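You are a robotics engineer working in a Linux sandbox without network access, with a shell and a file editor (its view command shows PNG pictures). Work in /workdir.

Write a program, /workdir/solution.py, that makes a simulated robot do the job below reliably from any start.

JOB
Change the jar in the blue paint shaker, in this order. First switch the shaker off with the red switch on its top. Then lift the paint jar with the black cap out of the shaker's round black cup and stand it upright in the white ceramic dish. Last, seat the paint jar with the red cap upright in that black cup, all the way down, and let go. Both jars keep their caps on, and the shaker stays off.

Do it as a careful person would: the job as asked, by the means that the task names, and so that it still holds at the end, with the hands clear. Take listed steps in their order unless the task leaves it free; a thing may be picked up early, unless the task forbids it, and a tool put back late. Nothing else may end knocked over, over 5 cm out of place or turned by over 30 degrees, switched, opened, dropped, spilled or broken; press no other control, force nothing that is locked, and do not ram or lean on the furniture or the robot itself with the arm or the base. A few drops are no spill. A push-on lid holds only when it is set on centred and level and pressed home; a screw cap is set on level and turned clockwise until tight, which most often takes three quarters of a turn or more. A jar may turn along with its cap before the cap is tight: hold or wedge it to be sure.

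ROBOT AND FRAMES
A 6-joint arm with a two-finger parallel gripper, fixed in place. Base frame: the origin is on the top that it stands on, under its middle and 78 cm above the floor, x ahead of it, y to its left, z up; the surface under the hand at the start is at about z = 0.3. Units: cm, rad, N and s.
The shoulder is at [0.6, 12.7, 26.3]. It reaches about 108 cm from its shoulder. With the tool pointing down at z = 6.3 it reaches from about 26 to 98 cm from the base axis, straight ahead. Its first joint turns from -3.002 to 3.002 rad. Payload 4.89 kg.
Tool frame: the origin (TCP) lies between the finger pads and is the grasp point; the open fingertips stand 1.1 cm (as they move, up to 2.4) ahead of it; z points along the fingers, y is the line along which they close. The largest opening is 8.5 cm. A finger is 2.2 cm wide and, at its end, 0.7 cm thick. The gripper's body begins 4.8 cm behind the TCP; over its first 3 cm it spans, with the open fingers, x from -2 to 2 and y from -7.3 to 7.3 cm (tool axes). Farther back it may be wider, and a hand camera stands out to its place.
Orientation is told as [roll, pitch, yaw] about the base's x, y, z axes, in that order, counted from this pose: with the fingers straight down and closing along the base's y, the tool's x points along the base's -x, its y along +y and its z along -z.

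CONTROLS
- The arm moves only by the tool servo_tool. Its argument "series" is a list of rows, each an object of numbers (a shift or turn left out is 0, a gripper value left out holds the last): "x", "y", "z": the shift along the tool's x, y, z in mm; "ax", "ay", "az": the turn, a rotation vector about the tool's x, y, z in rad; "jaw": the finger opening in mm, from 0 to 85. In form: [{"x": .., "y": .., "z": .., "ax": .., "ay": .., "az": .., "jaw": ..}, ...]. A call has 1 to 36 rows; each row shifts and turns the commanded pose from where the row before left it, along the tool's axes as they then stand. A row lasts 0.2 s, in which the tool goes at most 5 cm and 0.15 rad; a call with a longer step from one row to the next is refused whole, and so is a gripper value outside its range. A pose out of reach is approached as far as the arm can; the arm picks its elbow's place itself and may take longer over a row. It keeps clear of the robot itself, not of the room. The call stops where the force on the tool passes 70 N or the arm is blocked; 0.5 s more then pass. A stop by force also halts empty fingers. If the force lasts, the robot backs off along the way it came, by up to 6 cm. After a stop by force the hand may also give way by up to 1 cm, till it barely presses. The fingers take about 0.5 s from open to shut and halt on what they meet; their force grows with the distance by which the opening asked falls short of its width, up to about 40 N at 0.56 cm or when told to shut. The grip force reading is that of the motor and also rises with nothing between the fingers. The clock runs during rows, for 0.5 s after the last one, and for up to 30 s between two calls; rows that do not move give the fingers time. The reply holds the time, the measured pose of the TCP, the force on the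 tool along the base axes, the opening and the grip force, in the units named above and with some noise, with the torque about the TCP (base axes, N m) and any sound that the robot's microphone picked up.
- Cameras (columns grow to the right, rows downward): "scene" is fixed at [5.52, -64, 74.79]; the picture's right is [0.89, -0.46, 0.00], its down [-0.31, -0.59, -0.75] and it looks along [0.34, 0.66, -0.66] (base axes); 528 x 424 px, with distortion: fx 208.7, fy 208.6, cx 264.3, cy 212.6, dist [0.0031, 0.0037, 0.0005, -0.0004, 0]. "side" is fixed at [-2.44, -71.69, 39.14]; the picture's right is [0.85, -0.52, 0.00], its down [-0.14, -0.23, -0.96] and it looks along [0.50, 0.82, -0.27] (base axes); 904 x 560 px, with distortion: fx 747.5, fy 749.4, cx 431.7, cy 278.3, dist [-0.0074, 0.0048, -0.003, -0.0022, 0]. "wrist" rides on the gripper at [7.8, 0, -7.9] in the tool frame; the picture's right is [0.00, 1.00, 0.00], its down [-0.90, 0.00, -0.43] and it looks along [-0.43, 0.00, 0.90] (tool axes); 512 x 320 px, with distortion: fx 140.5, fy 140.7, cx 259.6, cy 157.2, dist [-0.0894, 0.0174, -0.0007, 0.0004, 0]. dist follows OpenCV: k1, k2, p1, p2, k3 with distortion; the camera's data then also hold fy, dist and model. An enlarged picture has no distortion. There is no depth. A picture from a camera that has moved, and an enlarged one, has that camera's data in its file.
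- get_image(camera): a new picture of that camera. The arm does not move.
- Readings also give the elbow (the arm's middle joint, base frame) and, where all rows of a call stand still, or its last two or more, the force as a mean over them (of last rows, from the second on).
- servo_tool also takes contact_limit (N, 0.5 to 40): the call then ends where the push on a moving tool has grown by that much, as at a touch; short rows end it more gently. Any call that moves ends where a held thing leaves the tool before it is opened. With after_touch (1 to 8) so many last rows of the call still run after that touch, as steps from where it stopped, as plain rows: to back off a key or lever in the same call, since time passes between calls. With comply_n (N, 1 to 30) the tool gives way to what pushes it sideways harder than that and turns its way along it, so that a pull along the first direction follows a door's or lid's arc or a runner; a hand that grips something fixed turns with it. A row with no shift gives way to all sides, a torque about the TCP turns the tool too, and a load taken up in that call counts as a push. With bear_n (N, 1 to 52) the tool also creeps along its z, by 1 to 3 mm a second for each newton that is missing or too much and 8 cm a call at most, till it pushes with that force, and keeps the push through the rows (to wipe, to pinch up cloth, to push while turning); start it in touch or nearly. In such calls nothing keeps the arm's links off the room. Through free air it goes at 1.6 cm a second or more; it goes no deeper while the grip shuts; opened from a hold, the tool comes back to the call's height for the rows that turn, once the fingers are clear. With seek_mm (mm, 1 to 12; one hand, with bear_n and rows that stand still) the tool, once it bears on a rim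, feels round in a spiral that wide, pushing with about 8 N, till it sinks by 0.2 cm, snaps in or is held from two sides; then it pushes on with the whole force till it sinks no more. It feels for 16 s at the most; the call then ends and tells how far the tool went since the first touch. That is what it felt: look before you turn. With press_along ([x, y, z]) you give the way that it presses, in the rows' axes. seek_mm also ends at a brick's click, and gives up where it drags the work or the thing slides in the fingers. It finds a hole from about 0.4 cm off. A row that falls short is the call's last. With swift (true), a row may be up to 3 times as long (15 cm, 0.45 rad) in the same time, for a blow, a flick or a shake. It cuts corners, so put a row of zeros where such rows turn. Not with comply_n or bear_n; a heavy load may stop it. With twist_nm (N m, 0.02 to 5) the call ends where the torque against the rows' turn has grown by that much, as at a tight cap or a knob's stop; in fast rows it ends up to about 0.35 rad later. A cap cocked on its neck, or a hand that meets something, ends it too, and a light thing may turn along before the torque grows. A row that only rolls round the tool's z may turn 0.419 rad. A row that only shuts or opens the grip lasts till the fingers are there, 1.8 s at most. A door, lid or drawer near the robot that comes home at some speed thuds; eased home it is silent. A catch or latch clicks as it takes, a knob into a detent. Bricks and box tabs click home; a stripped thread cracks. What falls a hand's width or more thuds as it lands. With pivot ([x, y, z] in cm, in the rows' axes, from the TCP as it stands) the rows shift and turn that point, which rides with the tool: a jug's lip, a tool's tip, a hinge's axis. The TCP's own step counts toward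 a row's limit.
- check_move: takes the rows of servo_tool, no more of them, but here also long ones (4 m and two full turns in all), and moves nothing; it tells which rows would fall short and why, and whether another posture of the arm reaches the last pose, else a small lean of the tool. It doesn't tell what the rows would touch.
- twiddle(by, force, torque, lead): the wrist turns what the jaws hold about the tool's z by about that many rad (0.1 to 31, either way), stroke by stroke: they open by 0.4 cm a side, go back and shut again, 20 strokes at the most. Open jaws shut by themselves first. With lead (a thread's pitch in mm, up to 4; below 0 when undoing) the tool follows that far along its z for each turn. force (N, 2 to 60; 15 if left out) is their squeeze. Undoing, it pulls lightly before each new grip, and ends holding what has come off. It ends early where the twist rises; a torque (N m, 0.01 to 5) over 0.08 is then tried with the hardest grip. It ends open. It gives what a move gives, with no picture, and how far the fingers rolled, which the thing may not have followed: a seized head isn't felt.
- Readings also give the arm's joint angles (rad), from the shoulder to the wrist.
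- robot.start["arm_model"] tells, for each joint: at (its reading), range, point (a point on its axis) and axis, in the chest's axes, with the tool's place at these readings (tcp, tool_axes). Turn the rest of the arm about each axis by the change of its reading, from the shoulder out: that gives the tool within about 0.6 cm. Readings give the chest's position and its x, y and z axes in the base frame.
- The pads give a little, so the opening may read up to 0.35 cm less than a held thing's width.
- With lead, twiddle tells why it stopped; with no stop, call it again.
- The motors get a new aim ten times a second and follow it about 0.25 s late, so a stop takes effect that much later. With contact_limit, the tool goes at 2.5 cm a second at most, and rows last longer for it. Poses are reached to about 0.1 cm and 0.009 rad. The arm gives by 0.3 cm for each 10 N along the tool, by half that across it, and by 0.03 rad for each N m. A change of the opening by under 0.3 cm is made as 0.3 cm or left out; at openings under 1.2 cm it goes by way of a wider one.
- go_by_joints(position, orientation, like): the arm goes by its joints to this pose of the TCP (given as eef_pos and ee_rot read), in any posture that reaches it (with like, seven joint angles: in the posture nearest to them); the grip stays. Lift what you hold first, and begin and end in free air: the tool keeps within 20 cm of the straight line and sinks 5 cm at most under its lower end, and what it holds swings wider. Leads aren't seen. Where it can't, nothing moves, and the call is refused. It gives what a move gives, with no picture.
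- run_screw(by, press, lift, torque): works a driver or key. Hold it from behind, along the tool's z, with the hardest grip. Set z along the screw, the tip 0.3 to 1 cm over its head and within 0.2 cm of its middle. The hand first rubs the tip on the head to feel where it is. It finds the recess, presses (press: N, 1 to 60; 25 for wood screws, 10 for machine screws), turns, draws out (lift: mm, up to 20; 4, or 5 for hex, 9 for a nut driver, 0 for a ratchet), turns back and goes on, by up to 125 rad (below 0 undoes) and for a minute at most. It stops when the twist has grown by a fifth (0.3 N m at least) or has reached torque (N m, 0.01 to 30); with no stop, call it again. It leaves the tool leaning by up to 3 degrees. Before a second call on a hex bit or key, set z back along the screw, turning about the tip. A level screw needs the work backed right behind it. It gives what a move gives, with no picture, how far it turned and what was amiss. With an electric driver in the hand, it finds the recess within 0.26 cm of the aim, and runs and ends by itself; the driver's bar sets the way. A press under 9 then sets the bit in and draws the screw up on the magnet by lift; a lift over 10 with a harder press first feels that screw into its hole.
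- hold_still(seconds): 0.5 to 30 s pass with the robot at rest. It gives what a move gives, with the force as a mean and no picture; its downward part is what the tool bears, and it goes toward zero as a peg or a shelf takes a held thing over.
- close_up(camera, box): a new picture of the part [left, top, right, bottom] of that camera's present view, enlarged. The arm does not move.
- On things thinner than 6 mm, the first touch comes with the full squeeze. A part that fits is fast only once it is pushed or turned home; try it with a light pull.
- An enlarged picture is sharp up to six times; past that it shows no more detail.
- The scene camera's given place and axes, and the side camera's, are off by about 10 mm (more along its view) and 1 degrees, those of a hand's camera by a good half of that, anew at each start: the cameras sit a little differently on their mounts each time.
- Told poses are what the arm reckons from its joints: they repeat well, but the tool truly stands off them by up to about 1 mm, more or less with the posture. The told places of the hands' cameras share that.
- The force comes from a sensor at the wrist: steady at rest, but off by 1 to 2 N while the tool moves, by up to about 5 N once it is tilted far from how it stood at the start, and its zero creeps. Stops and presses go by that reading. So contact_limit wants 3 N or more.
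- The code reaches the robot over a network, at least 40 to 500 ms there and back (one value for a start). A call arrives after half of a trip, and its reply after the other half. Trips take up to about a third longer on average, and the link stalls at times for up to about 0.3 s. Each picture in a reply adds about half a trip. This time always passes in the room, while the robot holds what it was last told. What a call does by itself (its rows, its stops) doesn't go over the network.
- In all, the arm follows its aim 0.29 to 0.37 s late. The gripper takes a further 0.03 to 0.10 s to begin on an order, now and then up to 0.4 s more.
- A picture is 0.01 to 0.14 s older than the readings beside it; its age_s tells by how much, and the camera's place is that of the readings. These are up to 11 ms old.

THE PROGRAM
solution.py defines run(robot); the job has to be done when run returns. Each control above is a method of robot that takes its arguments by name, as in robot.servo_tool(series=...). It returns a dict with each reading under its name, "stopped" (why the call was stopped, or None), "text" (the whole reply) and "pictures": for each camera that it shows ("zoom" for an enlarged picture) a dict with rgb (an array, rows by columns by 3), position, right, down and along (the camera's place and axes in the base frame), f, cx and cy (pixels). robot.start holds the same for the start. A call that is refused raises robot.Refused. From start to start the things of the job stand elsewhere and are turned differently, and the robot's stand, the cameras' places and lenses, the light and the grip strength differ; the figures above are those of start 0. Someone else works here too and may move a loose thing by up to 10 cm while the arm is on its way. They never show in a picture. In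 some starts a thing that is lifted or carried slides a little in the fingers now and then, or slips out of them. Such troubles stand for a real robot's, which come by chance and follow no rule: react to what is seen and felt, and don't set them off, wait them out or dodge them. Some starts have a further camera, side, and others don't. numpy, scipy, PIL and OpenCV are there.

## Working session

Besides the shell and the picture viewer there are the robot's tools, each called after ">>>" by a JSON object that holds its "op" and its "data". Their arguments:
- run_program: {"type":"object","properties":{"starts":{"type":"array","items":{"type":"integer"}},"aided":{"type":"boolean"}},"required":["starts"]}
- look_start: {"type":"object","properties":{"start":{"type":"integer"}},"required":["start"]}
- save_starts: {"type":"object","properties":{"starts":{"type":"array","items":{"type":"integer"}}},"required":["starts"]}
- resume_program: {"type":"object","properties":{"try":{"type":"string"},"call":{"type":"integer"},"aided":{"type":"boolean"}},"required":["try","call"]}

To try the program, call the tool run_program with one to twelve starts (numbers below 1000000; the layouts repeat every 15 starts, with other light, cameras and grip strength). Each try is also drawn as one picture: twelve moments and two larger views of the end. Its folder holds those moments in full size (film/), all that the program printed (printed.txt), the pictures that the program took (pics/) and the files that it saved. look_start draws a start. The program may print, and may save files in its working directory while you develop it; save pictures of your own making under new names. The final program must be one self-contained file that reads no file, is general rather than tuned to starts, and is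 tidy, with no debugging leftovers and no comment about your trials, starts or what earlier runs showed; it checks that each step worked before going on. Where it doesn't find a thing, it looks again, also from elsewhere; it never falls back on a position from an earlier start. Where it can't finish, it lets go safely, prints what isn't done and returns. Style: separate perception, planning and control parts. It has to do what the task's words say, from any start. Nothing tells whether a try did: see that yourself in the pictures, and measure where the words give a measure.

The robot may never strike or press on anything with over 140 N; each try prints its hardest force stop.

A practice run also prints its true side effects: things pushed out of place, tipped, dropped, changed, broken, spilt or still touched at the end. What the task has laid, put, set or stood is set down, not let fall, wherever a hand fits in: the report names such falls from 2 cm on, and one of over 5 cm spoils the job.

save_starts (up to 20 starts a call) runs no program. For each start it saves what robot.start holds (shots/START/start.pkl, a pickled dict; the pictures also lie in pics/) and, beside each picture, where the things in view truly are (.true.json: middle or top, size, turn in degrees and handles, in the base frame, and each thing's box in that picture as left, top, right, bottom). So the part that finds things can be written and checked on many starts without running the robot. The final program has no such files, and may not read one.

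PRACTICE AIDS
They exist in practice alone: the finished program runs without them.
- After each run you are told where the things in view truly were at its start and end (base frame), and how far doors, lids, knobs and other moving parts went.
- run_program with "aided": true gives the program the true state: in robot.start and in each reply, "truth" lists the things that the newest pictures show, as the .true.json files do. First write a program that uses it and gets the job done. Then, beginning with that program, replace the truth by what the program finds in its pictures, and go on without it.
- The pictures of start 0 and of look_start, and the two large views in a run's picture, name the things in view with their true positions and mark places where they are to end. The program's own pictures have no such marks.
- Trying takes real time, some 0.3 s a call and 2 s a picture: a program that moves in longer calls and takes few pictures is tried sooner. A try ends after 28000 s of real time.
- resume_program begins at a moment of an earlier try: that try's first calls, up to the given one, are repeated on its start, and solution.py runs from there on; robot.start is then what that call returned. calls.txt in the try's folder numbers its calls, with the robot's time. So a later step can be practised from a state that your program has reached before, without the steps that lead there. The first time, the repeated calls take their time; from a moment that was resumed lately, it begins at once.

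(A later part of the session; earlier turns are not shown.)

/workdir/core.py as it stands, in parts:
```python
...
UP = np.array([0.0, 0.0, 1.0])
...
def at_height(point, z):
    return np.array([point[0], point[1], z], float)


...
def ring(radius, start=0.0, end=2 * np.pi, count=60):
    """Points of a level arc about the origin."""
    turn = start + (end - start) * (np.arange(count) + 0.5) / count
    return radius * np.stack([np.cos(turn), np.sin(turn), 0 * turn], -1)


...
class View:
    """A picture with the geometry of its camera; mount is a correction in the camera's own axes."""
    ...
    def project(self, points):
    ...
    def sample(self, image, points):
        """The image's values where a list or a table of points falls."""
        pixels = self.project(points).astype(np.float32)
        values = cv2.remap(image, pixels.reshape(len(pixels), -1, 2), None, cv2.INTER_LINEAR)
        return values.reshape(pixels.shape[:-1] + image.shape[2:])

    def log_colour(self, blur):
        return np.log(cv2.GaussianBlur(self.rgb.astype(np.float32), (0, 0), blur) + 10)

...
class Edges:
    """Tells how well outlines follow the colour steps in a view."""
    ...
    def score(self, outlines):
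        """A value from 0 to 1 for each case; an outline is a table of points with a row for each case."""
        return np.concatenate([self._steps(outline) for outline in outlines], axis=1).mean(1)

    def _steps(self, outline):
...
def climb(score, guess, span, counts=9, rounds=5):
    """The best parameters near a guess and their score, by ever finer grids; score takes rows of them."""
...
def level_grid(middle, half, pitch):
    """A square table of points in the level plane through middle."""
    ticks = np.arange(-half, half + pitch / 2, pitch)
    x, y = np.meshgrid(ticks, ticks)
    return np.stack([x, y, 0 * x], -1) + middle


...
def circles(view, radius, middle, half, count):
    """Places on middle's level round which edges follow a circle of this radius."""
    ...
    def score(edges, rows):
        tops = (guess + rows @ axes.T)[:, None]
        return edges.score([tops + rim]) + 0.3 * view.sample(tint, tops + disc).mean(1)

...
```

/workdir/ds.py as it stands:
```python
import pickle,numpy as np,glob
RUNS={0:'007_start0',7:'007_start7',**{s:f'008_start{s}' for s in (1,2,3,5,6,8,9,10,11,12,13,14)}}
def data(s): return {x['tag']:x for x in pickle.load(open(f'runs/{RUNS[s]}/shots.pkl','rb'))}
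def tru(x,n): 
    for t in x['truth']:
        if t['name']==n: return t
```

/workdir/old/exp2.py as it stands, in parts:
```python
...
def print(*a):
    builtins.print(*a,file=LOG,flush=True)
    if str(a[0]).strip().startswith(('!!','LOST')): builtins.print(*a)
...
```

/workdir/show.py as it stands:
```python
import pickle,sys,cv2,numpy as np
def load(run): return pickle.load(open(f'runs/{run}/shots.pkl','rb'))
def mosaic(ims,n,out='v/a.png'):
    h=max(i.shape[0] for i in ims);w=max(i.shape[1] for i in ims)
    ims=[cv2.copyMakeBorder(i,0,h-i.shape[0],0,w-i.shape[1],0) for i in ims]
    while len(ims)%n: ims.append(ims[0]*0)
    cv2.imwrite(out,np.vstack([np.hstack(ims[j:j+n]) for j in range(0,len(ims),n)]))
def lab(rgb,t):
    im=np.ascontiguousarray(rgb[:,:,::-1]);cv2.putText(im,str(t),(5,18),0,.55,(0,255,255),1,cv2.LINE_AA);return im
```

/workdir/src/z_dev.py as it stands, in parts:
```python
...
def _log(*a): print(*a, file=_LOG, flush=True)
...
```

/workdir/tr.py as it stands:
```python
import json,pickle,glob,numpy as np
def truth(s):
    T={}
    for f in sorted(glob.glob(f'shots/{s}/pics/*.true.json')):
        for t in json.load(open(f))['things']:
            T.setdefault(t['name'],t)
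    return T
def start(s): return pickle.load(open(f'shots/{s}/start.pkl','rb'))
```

>>> {"op": "run_program", "data": {"starts": [9,2], "aided": true}}

```text
start 9: the program ran to its end; ended at 78 s after 54 calls; force stops 3, the hardest at 78 N; side effects: paint black/cap is still touched; picture: runs/009_start9/film.png
truly, at the start (base frame, cm): paint shaker switch middle [74.0, 17.9, 5.1], turned to 14.0 degrees (shut -14.0, open 14.0); black paint jar middle [75.9, 23.2, 7.8], turned -39.0 degrees; thinner dish middle [38.3, -44.3, 1.2], turned 115.0 degrees; red paint jar middle [53.7, -15.5, 2.5], turned -45.0 degrees; shaker well top [75.9, 23.2, 5.6], turned -37.0 degrees; boom rest middle [27.2, 13.6, 7.5], turned -44.0 degrees; model fire truck middle [34.6, 6.4, 4.4], turned -44.0 degrees; boom extension middle [62.6, 13.8, 5.0], slid to 0.0 (shut 0.0, open 15.0); headlight bezel middle [46.2, 21.1, 0.6], turned -30.0 degrees; magnifier head middle [13.0, 29.7, 47.4], turned to -0.0 degrees (shut -15.0, open 60.0); rear left wheel middle [41.2, -4.7, 2.5], turned to -0.0 degrees (shut 0.0, open 360.0); truck cab middle [21.8, 18.7, 6.1], turned -44.0 degrees; wooden block middle [58.7, 17.7, 2.3], turned -45.0 degrees; boom middle [65.7, 10.7, 4.9], turned to 0.0 degrees (shut 0.0, open 45.0); chrome bumper middle [42.8, 28.1, 1.7], turned 48.0 degrees; paper towel middle [41.5, 26.8, 0.3], its own corners [[24.7, 28.5, 0.3], [44.3, 10.3, 0.7], [58.6, 24.8, 0.3], [38.5, 43.6, 0.3]], 100% lying open
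truly, at the end (base frame, cm): paint shaker switch middle [74.0, 17.9, 5.1], turned to -14.0 degrees (shut -14.0, open 14.0); black paint jar middle [92.9, 6.4, 11.9], turned 128.0 degrees; thinner dish middle [38.3, -44.3, 1.2], turned 115.0 degrees; red paint jar middle [53.7, -15.5, 2.5], turned -45.0 degrees; shaker well top [75.8, 23.1, 5.6], turned -61.0 degrees; black paint jar cap middle [92.9, 6.4, 13.8], turned 128.0 degrees; bench lamp switch middle [93.3, 5.6, 2.7], turned to 14.0 degrees (shut -14.0, open 14.0); styrene strip middle [103.1, -3.1, 15.9], turned -46.0 degrees; stirring stick middle [84.7, -3.0, 6.6], turned -45.0 degrees; bench lamp plug middle [90.0, 22.2, 15.0], turned -45.0 degrees; stirring stick middle [83.7, -2.3, 6.8], turned -41.0 degrees; stirring stick middle [85.3, -4.0, 6.8], turned -49.0 degrees; styrene rod middle [103.1, -3.1, 8.9], turned -46.0 degrees; second left parts cabinet drawer middle [105.1, -3.7, 17.5], slid to 0.0 (shut 0.0, open 12.5); styrene strip middle [103.1, -3.1, 23.2], turned -46.0 degrees; bench lamp cord middle [89.6, 18.9, 3.6]
truly, parts that move: paint shaker switch turns from -14 (shut) to 14 (open) degrees: 14 at the start, -14 to 14 on the way, -14 at the end; boom extension slides from 0 (shut) to 150 (open) mm: 0 at the start, 0 to 0 on the way, 0 at the end; magnifier head turns from -15 (shut) to 60 (open) degrees: -0 at the start, -0 to -0 on the way, -0 at the end; rear left wheel turns from 0 (shut) to 360 (open) degrees: -0 at the start, -0 to -0 on the way, -0 at the end; boom turns from 0 (shut) to 45 (open) degrees: 0 at the start, 0 to 0 on the way, 0 at the end; shaker cup turns from 0 (shut) to 360 (open) degrees: 80789.4 at the start, 80789.4 to 90704.1 on the way, 90704.1 at the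 end; second left parts cabinet drawer slides from 0 (shut) to 125 (open) mm: 0 at the start, 0 to 0 on the way, 0 at the end; third left parts cabinet drawer slides from 0 (shut) to 125 (open) mm: 0 at the start, 0 to 0 on the way, 0 at the end
stand the black jar in the dish: the arm was stopped on its way
stand the black jar in the dish: the arm was stopped on its way
stand the black jar in the dish: the arm was stopped on its way
Not done: stand the black jar in the dish

start 2: the program ran to its end; ended at 69 s after 58 calls; force stops 3, the hardest at 78 N; side effects: paint black/cap is still touched; picture: runs/009_start2/film.png
truly, at the start (base frame, cm): paint shaker switch middle [40.3, -65.0, 5.1], turned to 14.0 degrees (shut -14.0, open 14.0); black paint jar middle [43.2, -70.2, 7.8], turned -52.0 degrees; thinner dish middle [54.0, 3.5, 1.2], turned -119.0 degrees; red paint jar middle [31.0, -27.0, 2.5], turned 180.0 degrees; shaker well top [43.2, -70.2, 5.6], turned -50.0 degrees; rinsing jar middle [18.0, -44.0, 4.3], turned -180.0 degrees; stirring stick middle [19.2, -57.5, 6.8], turned -176.0 degrees; stirring stick middle [18.0, -57.7, 6.6], turned 180.0 degrees; stirring stick middle [16.8, -57.5, 6.8], turned 176.0 degrees; red paint jar cap middle [31.0, -27.0, 4.5], turned 180.0 degrees; boom turntable middle [30.5, -54.0, 3.0], turned 180.0 degrees; brush pot middle [18.0, -56.0, 4.3], turned -180.0 degrees; wooden stand middle [30.5, -54.0, 1.4], turned -180.0 degrees; boom middle [41.1, -54.0, 4.9], turned to 0.0 degrees (shut 0.0, open 45.0); mixing cup middle [8.0, -32.0, 2.1], turned -180.0 degrees; styrene strip middle [4.9, -70.6, 23.2], turned 179.0 degrees
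truly, at the end (base frame, cm): paint shaker switch middle [40.3, -65.0, 5.1], turned to -14.0 degrees (shut -14.0, open 14.0); black paint jar middle [20.4, -71.6, 11.6], turned 125.0 degrees; thinner dish middle [54.0, 3.5, 1.2], turned -119.0 degrees; red paint jar middle [31.0, -27.0, 2.5], turned 180.0 degrees; shaker well top [42.8, -69.8, 5.6], turned 136.0 degrees; black paint jar cap middle [20.5, -71.8, 13.6], turned 125.0 degrees; bench lamp switch middle [18.0, -69.9, 2.7], turned to 14.0 degrees (shut -14.0, open 14.0); bench lamp plug middle [32.0, -79.3, 15.0], turned 180.0 degrees; styrene strip middle [4.9, -70.6, 15.9], turned 179.0 degrees; bench lamp cord middle [30.0, -76.7, 3.6]; stirring stick middle [19.2, -57.5, 6.8], turned -176.0 degrees; stirring stick middle [18.0, -57.7, 6.6], turned 180.0 degrees; stirring stick middle [16.8, -57.5, 6.8], turned 176.0 degrees; styrene rod middle [4.9, -70.7, 8.9], turned 179.0 degrees; second left parts cabinet drawer middle [3.1, -71.7, 17.5], slid to 0.0 (shut 0.0, open 12.5); third left parts cabinet drawer middle [3.1, -71.7, 10.2], slid to 0.0 (shut 0.0, open 12.5)
truly, parts that move: paint shaker switch turns from -14 (shut) to 14 (open) degrees: 14 at the start, -14 to 14 on the way, -14 at the end; boom turns from 0 (shut) to 45 (open) degrees: 0 at the start, 0 to 0 on the way, 0 at the end; shaker cup turns from 0 (shut) to 360 (open) degrees: 70187.4 at the start, 70187.4 to 84915.8 on the way, 84915.8 at the end; boom extension slides from 0 (shut) to 150 (open) mm: 0 at the start, 0 to 0 on the way, 0 at the end; bench lamp switch turns from -14 (shut) to 14 (open) degrees: 14 at the start, 14 to 14 on the way, 14 at the end; second left parts cabinet drawer slides from 0 (shut) to 125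 (open) mm: 0 at the start, 0 to 0 on the way, 0 at the end; third left parts cabinet drawer slides from 0 (shut) to 125 (open) mm: 0 at the start, 0 to 0 on the way, 0 at the end
stand the black jar in the dish: the arm was stopped on its way
stand the black jar in the dish: the arm was stopped on its way
stand the black jar in the dish: the arm was stopped on its way
Not done: stand the black jar in the dish
```

```bash
cd /workdir; cut -c1-170 runs/009_start9/log.txt | head -90; grep -n "fit_dish\|circles" runs/009_start2/log.txt | cut -c1-200
```

```text
# survey
# first_sight_of_shaker
    blobs V0 arr 5.5 [0. 0. 4.] 100 -> [[74.62 21.    4.  ] [51.25 81.5   4.  ] [49.88 82.88  4.  ] [19.62 63.62  4.  ]]
    fit_shaker V1 [74.62 21.    4.  ] -> (F(76.82 22.87 44.7°), 0.715)
    blobs V2 arr 5.5 [0. 0. 4.] 100 -> [[ -6.5   32.     4.  ] [-14.75  67.75   4.  ] [ 71.88  19.62   4.  ] [ 45.75 -28.5    4.  ]]
    fit_shaker V3 [-6.5 32.   4. ] -> (F(-9.40 32.24 -110.2°), 0)
    fit_shaker V4 [-14.75  67.75   4.  ] -> (F(-14.12 65.88 87.8°), 0)
    fit_shaker V5 [71.88 19.62  4.  ] -> (F(72.30 21.53 46.3°), 0.454)
    blobs V6 arr 5.5 [0. 0. 4.] 100 -> [[ 70.5   18.25   4.  ] [-18.88  99.38   4.  ] [-14.75  -5.12   4.  ] [ 15.5   51.25   4.  ]]
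    fit_shaker V7 [70.5  18.25  4.  ] -> (F(71.90 20.12 47.0°), 0.689)
# travel P(45.90 -38.12 24.00 y0.00 l0.00)
  [9] servo 28  t 9.6 [45.9, -38.17, 24.02] F [0.2, 0.2, 0.2] op 8.52 0.1   
  [10] servo 16  t 13.5 [45.93, -38.16, 24.0] F [0.1, 0.1, 0.2] op 8.52 0.0   
  [11] hold_ 0  t 14.6 [45.93, -38.16, 24.0] F [0.2, -0.1, 0.4] op 8.52 0.1   
  [13] servo 10  t 17.5 [45.97, -38.09, 18.08] F [0.5, -0.3, 1.5] op 8.52 0.0   
  [14] hold_ 0  t 18.6 [45.96, -38.09, 18.08] F [0.4, -0.3, 1.7] op 8.52 0.1   
  [16] servo 10  t 21.5 [45.86, -38.16, 23.98] F [-0.3, 0.5, 0.0] op 8.52 0.0   
  [17] hold_ 0  t 22.6 [45.86, -38.16, 23.97] F [-0.4, 0.5, 0.0] op 8.52 0.1   
  [19] servo 9  t 25.3 [45.94, -38.09, 16.93] F [-0.3, -0.4, 0.5] op 8.52 0.1   
  [20] hold_ 0  t 26.4 [45.94, -38.09, 16.95] F [-0.2, -0.1, 0.4] op 8.52 0.1   
    fit_mount (., ., ., .) [ 45.9  -38.12   0.2 ] -> [-0.   -0.37  0.28  0.    0.01  0.  ]
# switch_off
  [22] servo 3  t 31.8 [45.94, -38.09, 16.94] F [-0.4, -0.2, 0.4] op 0.0 36.1   
# approach_shaker .
# spot shaker .
# travel P(73.78 16.09 13.50 y0.81 l0.00)
  [23] servo 34  t 39.5 [73.72, 16.06, 13.49] F [0.1, -0.2, 0.6] op 0.0 35.3   
    blobs V12 arr 5.5 [76.36 22.69  4.  ] 20 -> [[72.86 20.56  4.  ]]
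    fit_shaker V13 [72.86 20.56  4.  ] -> (F(75.96 23.46 44.9°), 0.617)
  [26] servo 10 8 t 42.9 [73.18, 17.01, 9.02] F [0.0, 0.0, 1.1] op 0.0 35.1   
  [27] servo 13 8 t 45.6 [73.2, 16.84, 7.8] F [0.3, -0.1, 1.6] op 0.0 33.8 stopped in row 11: the force on the tool changed by as much as was asked; the commanded po clic
  [28] servo 7  t 47.8 [73.24, 16.94, 13.53] F [-0.2, -0.3, 0.3] op 0.0 35.2   
  [29] servo 3  t 49.5 [73.24, 16.93, 13.52] F [0.0, -0.1, 0.5] op 5.44 0.1   
# shaker_is_still
  [30] hold_ 0  t 50.9 [73.24, 16.93, 13.52] F [-0.2, -0.1, 0.1] op 5.44 0.1   
    fit_cup V14 [75.96 23.46  7.7 ] -> [76.06 23.1   7.7 ]
  [32] hold_ 0  t 52.2 [73.24, 16.93, 13.52] F [-0.2, 0.1, 0.2] op 5.44 0.1   
    fit_cup V15 [75.96 23.46  7.7 ] -> [76.06 23.08  7.7 ]
  [34] hold_ 0  t 53.6 [73.24, 16.93, 13.52] F [-0.1, -0.1, 0.1] op 5.44 0.0   
    fit_cup V16 [75.96 23.46  7.7 ] -> [76.06 23.08  7.7 ]
# move_black_jar
# spot dish .
    circles V17 5 [0.  0.  2.5] 100 -> [[78.75 25.42  2.5 ] [94.58  7.08  2.5 ] [72.5  20.    2.5 ]]
    circles V18 5 [78.75 25.42  2.5 ] 9 2 -> [[78.5  25.17  2.5 ]]
    fit_dish V18 [78.75 25.42  2.5 ] -> None
    circles V19 5 [94.58  7.08  2.5 ] 9 2 -> [[94.33  6.83  2.5 ]]
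    fit_dish V19 [94.58  7.08  2.5 ] -> [94.25  7.07  0.4 ]
# fetch black
# approach_cup
# approach_shaker .
# spot shaker .
# travel P(76.18 23.26 14.96 y2.42 l0.25)
  [39] servo 16  t 58.6 [76.16, 23.36, 15.01] F [-0.7, -0.3, 0.1] op 5.44 0.1   
    blobs V20 arr 5.5 [75.96 23.46  4.  ] 20 -> [[75.21 21.33  4.  ]]
    fit_shaker V21 [75.21 21.33  4.  ] -> (F(75.86 23.41 45.6°), 0.495)
    fit_cup V22 [75.86 23.41  7.7 ] -> [76.   23.06  7.7 ]
    fit_cap V23 black [76.   23.06 10.37] 1 1.2 -> [76.27 22.97 10.51]
# pick_up black [76.27 22.97 10.51]
  [44] servo 2 8 t 60.7 [76.49, 22.73, 14.18] F [-0.6, -0.2, 0.7] op 5.44 0.0   
    fit_cap V24 black [76.27 22.97 10.51] 1 1.2 -> [76.27 22.98 10.48]
  [46] servo 2 8 t 62.1 [76.53, 22.82, 13.67] F [-0.8, 0.0, 0.6] op 5.44 0.0   
  [47] servo 6 8 t 64.0 [76.5, 22.77, 11.03] F [-0.2, 0.1, 0.6] op 5.44 0.0   
    fit_cap V25 black [76.27 22.98 10.48] 1 1.2 -> [76.13 23.05 10.35]
  [49] servo 3  t 65.8 [76.47, 22.75, 11.06] F [-0.5, 0.2, 0.6] op 3.24 43.5   
  [50] servo 6 8 t 67.7 [76.55, 22.76, 13.68] F [-0.9, 0.1, -0.7] op 3.24 43.2   
  [51] servo 2  t 68.8 [76.48, 22.76, 14.88] F [-0.6, -0.1, -0.8] op 3.24 43.6   
# set_in_dish black
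# approach_dish
# approach dish . 0
# spot dish .
# hover [94.25  7.07  0.4 ] 0
# travel P(94.01 7.25 14.96 y-0.62 l0.25)
  [52] servo 29  t 75.6 [92.38, 6.68, 15.09] F [-2.0, -2.2, 1.4] op 3.24 43.1 stopped in row 29: the force on the tool passed its limit at 75 N (the readings are from a  
!! TROUBLE the arm was stopped on its way
# back_off
# move_black_jar
# set_in_dish black
# approach_dish
# approach dish . 0
# spot dish .
# hover [94.25  7.07  0.4 ] 0
# travel P(94.01 7.25 14.96 y-0.62 l0.25)
  [53] servo 1  t 76.8 [92.38, 6.69, 15.09] F [-2.5, -1.5, 1.1] op 3.24 43.7 stopped in row 1: the force on the tool passed its limit at 76 N (the readings are from af  
!! TROUBLE the arm was stopped on its way
# back_off
# move_black_jar
# set_in_dish black
# approach_dish
# approach dish . 0
# spot dish .
48:    circles V20 5 [0.  0.  2.5] 100 -> [[ 42.5  -73.33   2.5 ] [ 17.92 -72.08   2.5 ] [ 43.33 -65.     2.5 ]]
49:    circles V21 5 [ 42.5  -73.33   2.5 ] 9 2 -> [[ 42.67 -73.58   2.5 ]]
50:    fit_dish V21 [ 42.5  -73.33   2.5 ] -> None
51:    circles V22 5 [ 17.92 -72.08   2.5 ] 9 2 -> [[ 18.08 -71.5    2.5 ]]
52:    fit_dish V22 [ 17.92 -72.08   2.5 ] -> [ 18.59 -71.79   0.4 ]
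```

```bash
cd /workdir; cat > dv.py <<'EOF'
exec(open('/workdir/core.py').read())
import pickle,re,time
from show import mosaic,lab
from ds import *
M=pickle.load(open('mounts.pkl','rb'))
np.set_printoptions(precision=2,suppress=True,linewidth=200,sign=' ')
def shots(run):
    S=pickle.load(open(f'runs/{run}/shots.pkl','rb'))
    for s in S: s['pic']['rgb']=cv2.imdecode(s['pic']['rgb'],1)
    P=[s['pic'] for s in S];m=np.zeros(6)
    L=open(f'runs/{run}/log.txt').read();k=re.search(r'MOUNT (.*)',L)
    if k: m=np.array(eval(k.group(1)))
    return S,[View(s['pic'],m if s['cam']=='wrist' else np.zeros(6)) for s in S]
def draw(v,curves=(),t='',g=1.,k=1.):
    im=lab((255*(v.rgb/255.)**g).astype(np.uint8),t)
    for C in curves:
        for p in v.project(np.atleast_2d(C)): cv2.circle(im,tuple(np.round(p).astype(int)),1,(0,255,255),-1)
    return im if k==1 else cv2.resize(im,None,fx=k,fy=k,interpolation=cv2.INTER_AREA)
EOF
cat >> src/z_dev.py <<'EOF'
_fm = fit_mount
def fit_mount(*a):
    m = _fm(*a)
    if m is not None: _log('MOUNT', m.round(5).tolist())
    return m
EOF
cat > t14.py <<'EOF'
from dv import *
def feat(view,guess):
    import __main__
    grid=level_grid(at_height(guess,2.5),9,5/12)
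    sc=[]
    global peaks
    import dv;old=dv.peaks
    def pk(values,grid,least,count): sc.append(values.max());return old(values,grid,0,count)
    dv.peaks=pk;middle=circles(view,5,at_height(guess,2.5),9,2)[0];dv.peaks=old
    colour=view.log_colour(1.0)
    inside = view.sample(colour, np.vstack([ring(3.2), ring(4.0)]) + middle - UP)
    around = np.median(view.sample(colour, ring(7.5) + at_height(middle, 0)), axis=0)
    r,g,b=np.median(inside,axis=0);E=Edges(view,1.5)
    best,f=climb(lambda rows: E.score([rows[:, None] + ring(5)]), middle, (0.4, 0.4, 0))
    on,i,o=E.score([best+np.array([1,.8,1.15])[:,None,None]*ring(5)])
    st=E._steps((best+ring(5))[None])[0]
    return np.array([sc[0],on,i,o,np.mean(st>.45),np.median(abs(inside[:,1]-g)),b-r,r-g,b-around[2],g-np.median(colour[...,1]),np.exp(g)]),best
print('ring on in out cover even b-r r-g b-around g-med lum')
ims=[]
for run,i,g in(('009_start9',19,[94.58,7.08,0]),('009_start2',22,[17.92,-72.08,0]),('009_start9',18,[78.75,25.42,0])):
    v=shots(run)[1][i];f,b=feat(v,g);print('false',f);ims.append(draw(v,[b+ring(5)]))
mosaic(ims,3)
for tag in('d0z','d2','bj5'):
    A=np.array([feat(View(data(s)[tag]['pic'],M[s]),tru(data(s)['d2'],'thinner dish')['centre'])[0] for s in RUNS]);print(tag,'\n',A.min(0),'\n',A.max(0))
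from tr import start
for cam in('scene','side'):
    A=np.array([feat(View(start(s)['pictures'][cam]),tru(data(s)['d2'],'thinner dish')['centre'])[0] for s in RUNS]);print(cam,'\n',A.min(0),'\n',A.max(0))
EOF
python t14.py
```

```text
ring on in out cover even b-r r-g b-around g-med lum
false [ 0.46  0.47  0.25  0.34  0.67  0.13 -0.18  0.08  0.09  0.15 80.46]
false [ 0.51  0.41  0.25  0.34  0.5   0.12 -0.16  0.06  0.    0.06 93.99]
false [ 0.54  0.42  0.36  0.26  0.48  0.26 -0.15  0.04 -0.43 -0.6  44.47]
d0z 
 [  0.6    0.73   0.35   0.24   0.87   0.09  -0.32   0.05   0.35   0.09 106.75] 
 [  0.78   0.8    0.43   0.34   1.     0.17  -0.19   0.13   0.58   0.4  223.55]
d2 
 [ 0.65  0.74  0.33  0.22  1.    0.15 -0.34  0.05  0.11 -0.16 85.92] 
 [  0.78   0.8    0.39   0.27   1.     0.35  -0.16   0.15   0.51   0.29 185.05]
bj5 
 [ 0.26  0.39  0.23  0.21  0.42  0.25 -0.29  0.03 -0.88 -0.96 35.76] 
 [ 0.39  0.5   0.45  0.37  0.62  0.42 -0.08  0.14 -0.46 -0.5  64.44]
scene 
 [  0.86   0.69   0.3    0.29   1.     0.03  -0.34   0.05   0.42   0.12 135.03] 
 [  0.94   0.79   0.72   0.73   1.     0.12  -0.18   0.16   0.62   0.4  179.25]
side 
 [  0.82   0.73   0.25   0.27   1.     0.06  -0.4    0.05   0.26   0.09 106.27] 
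 [  0.93   0.8    0.36   0.59   1.     0.15  -0.23   0.16   0.49   0.35 172.04]
```

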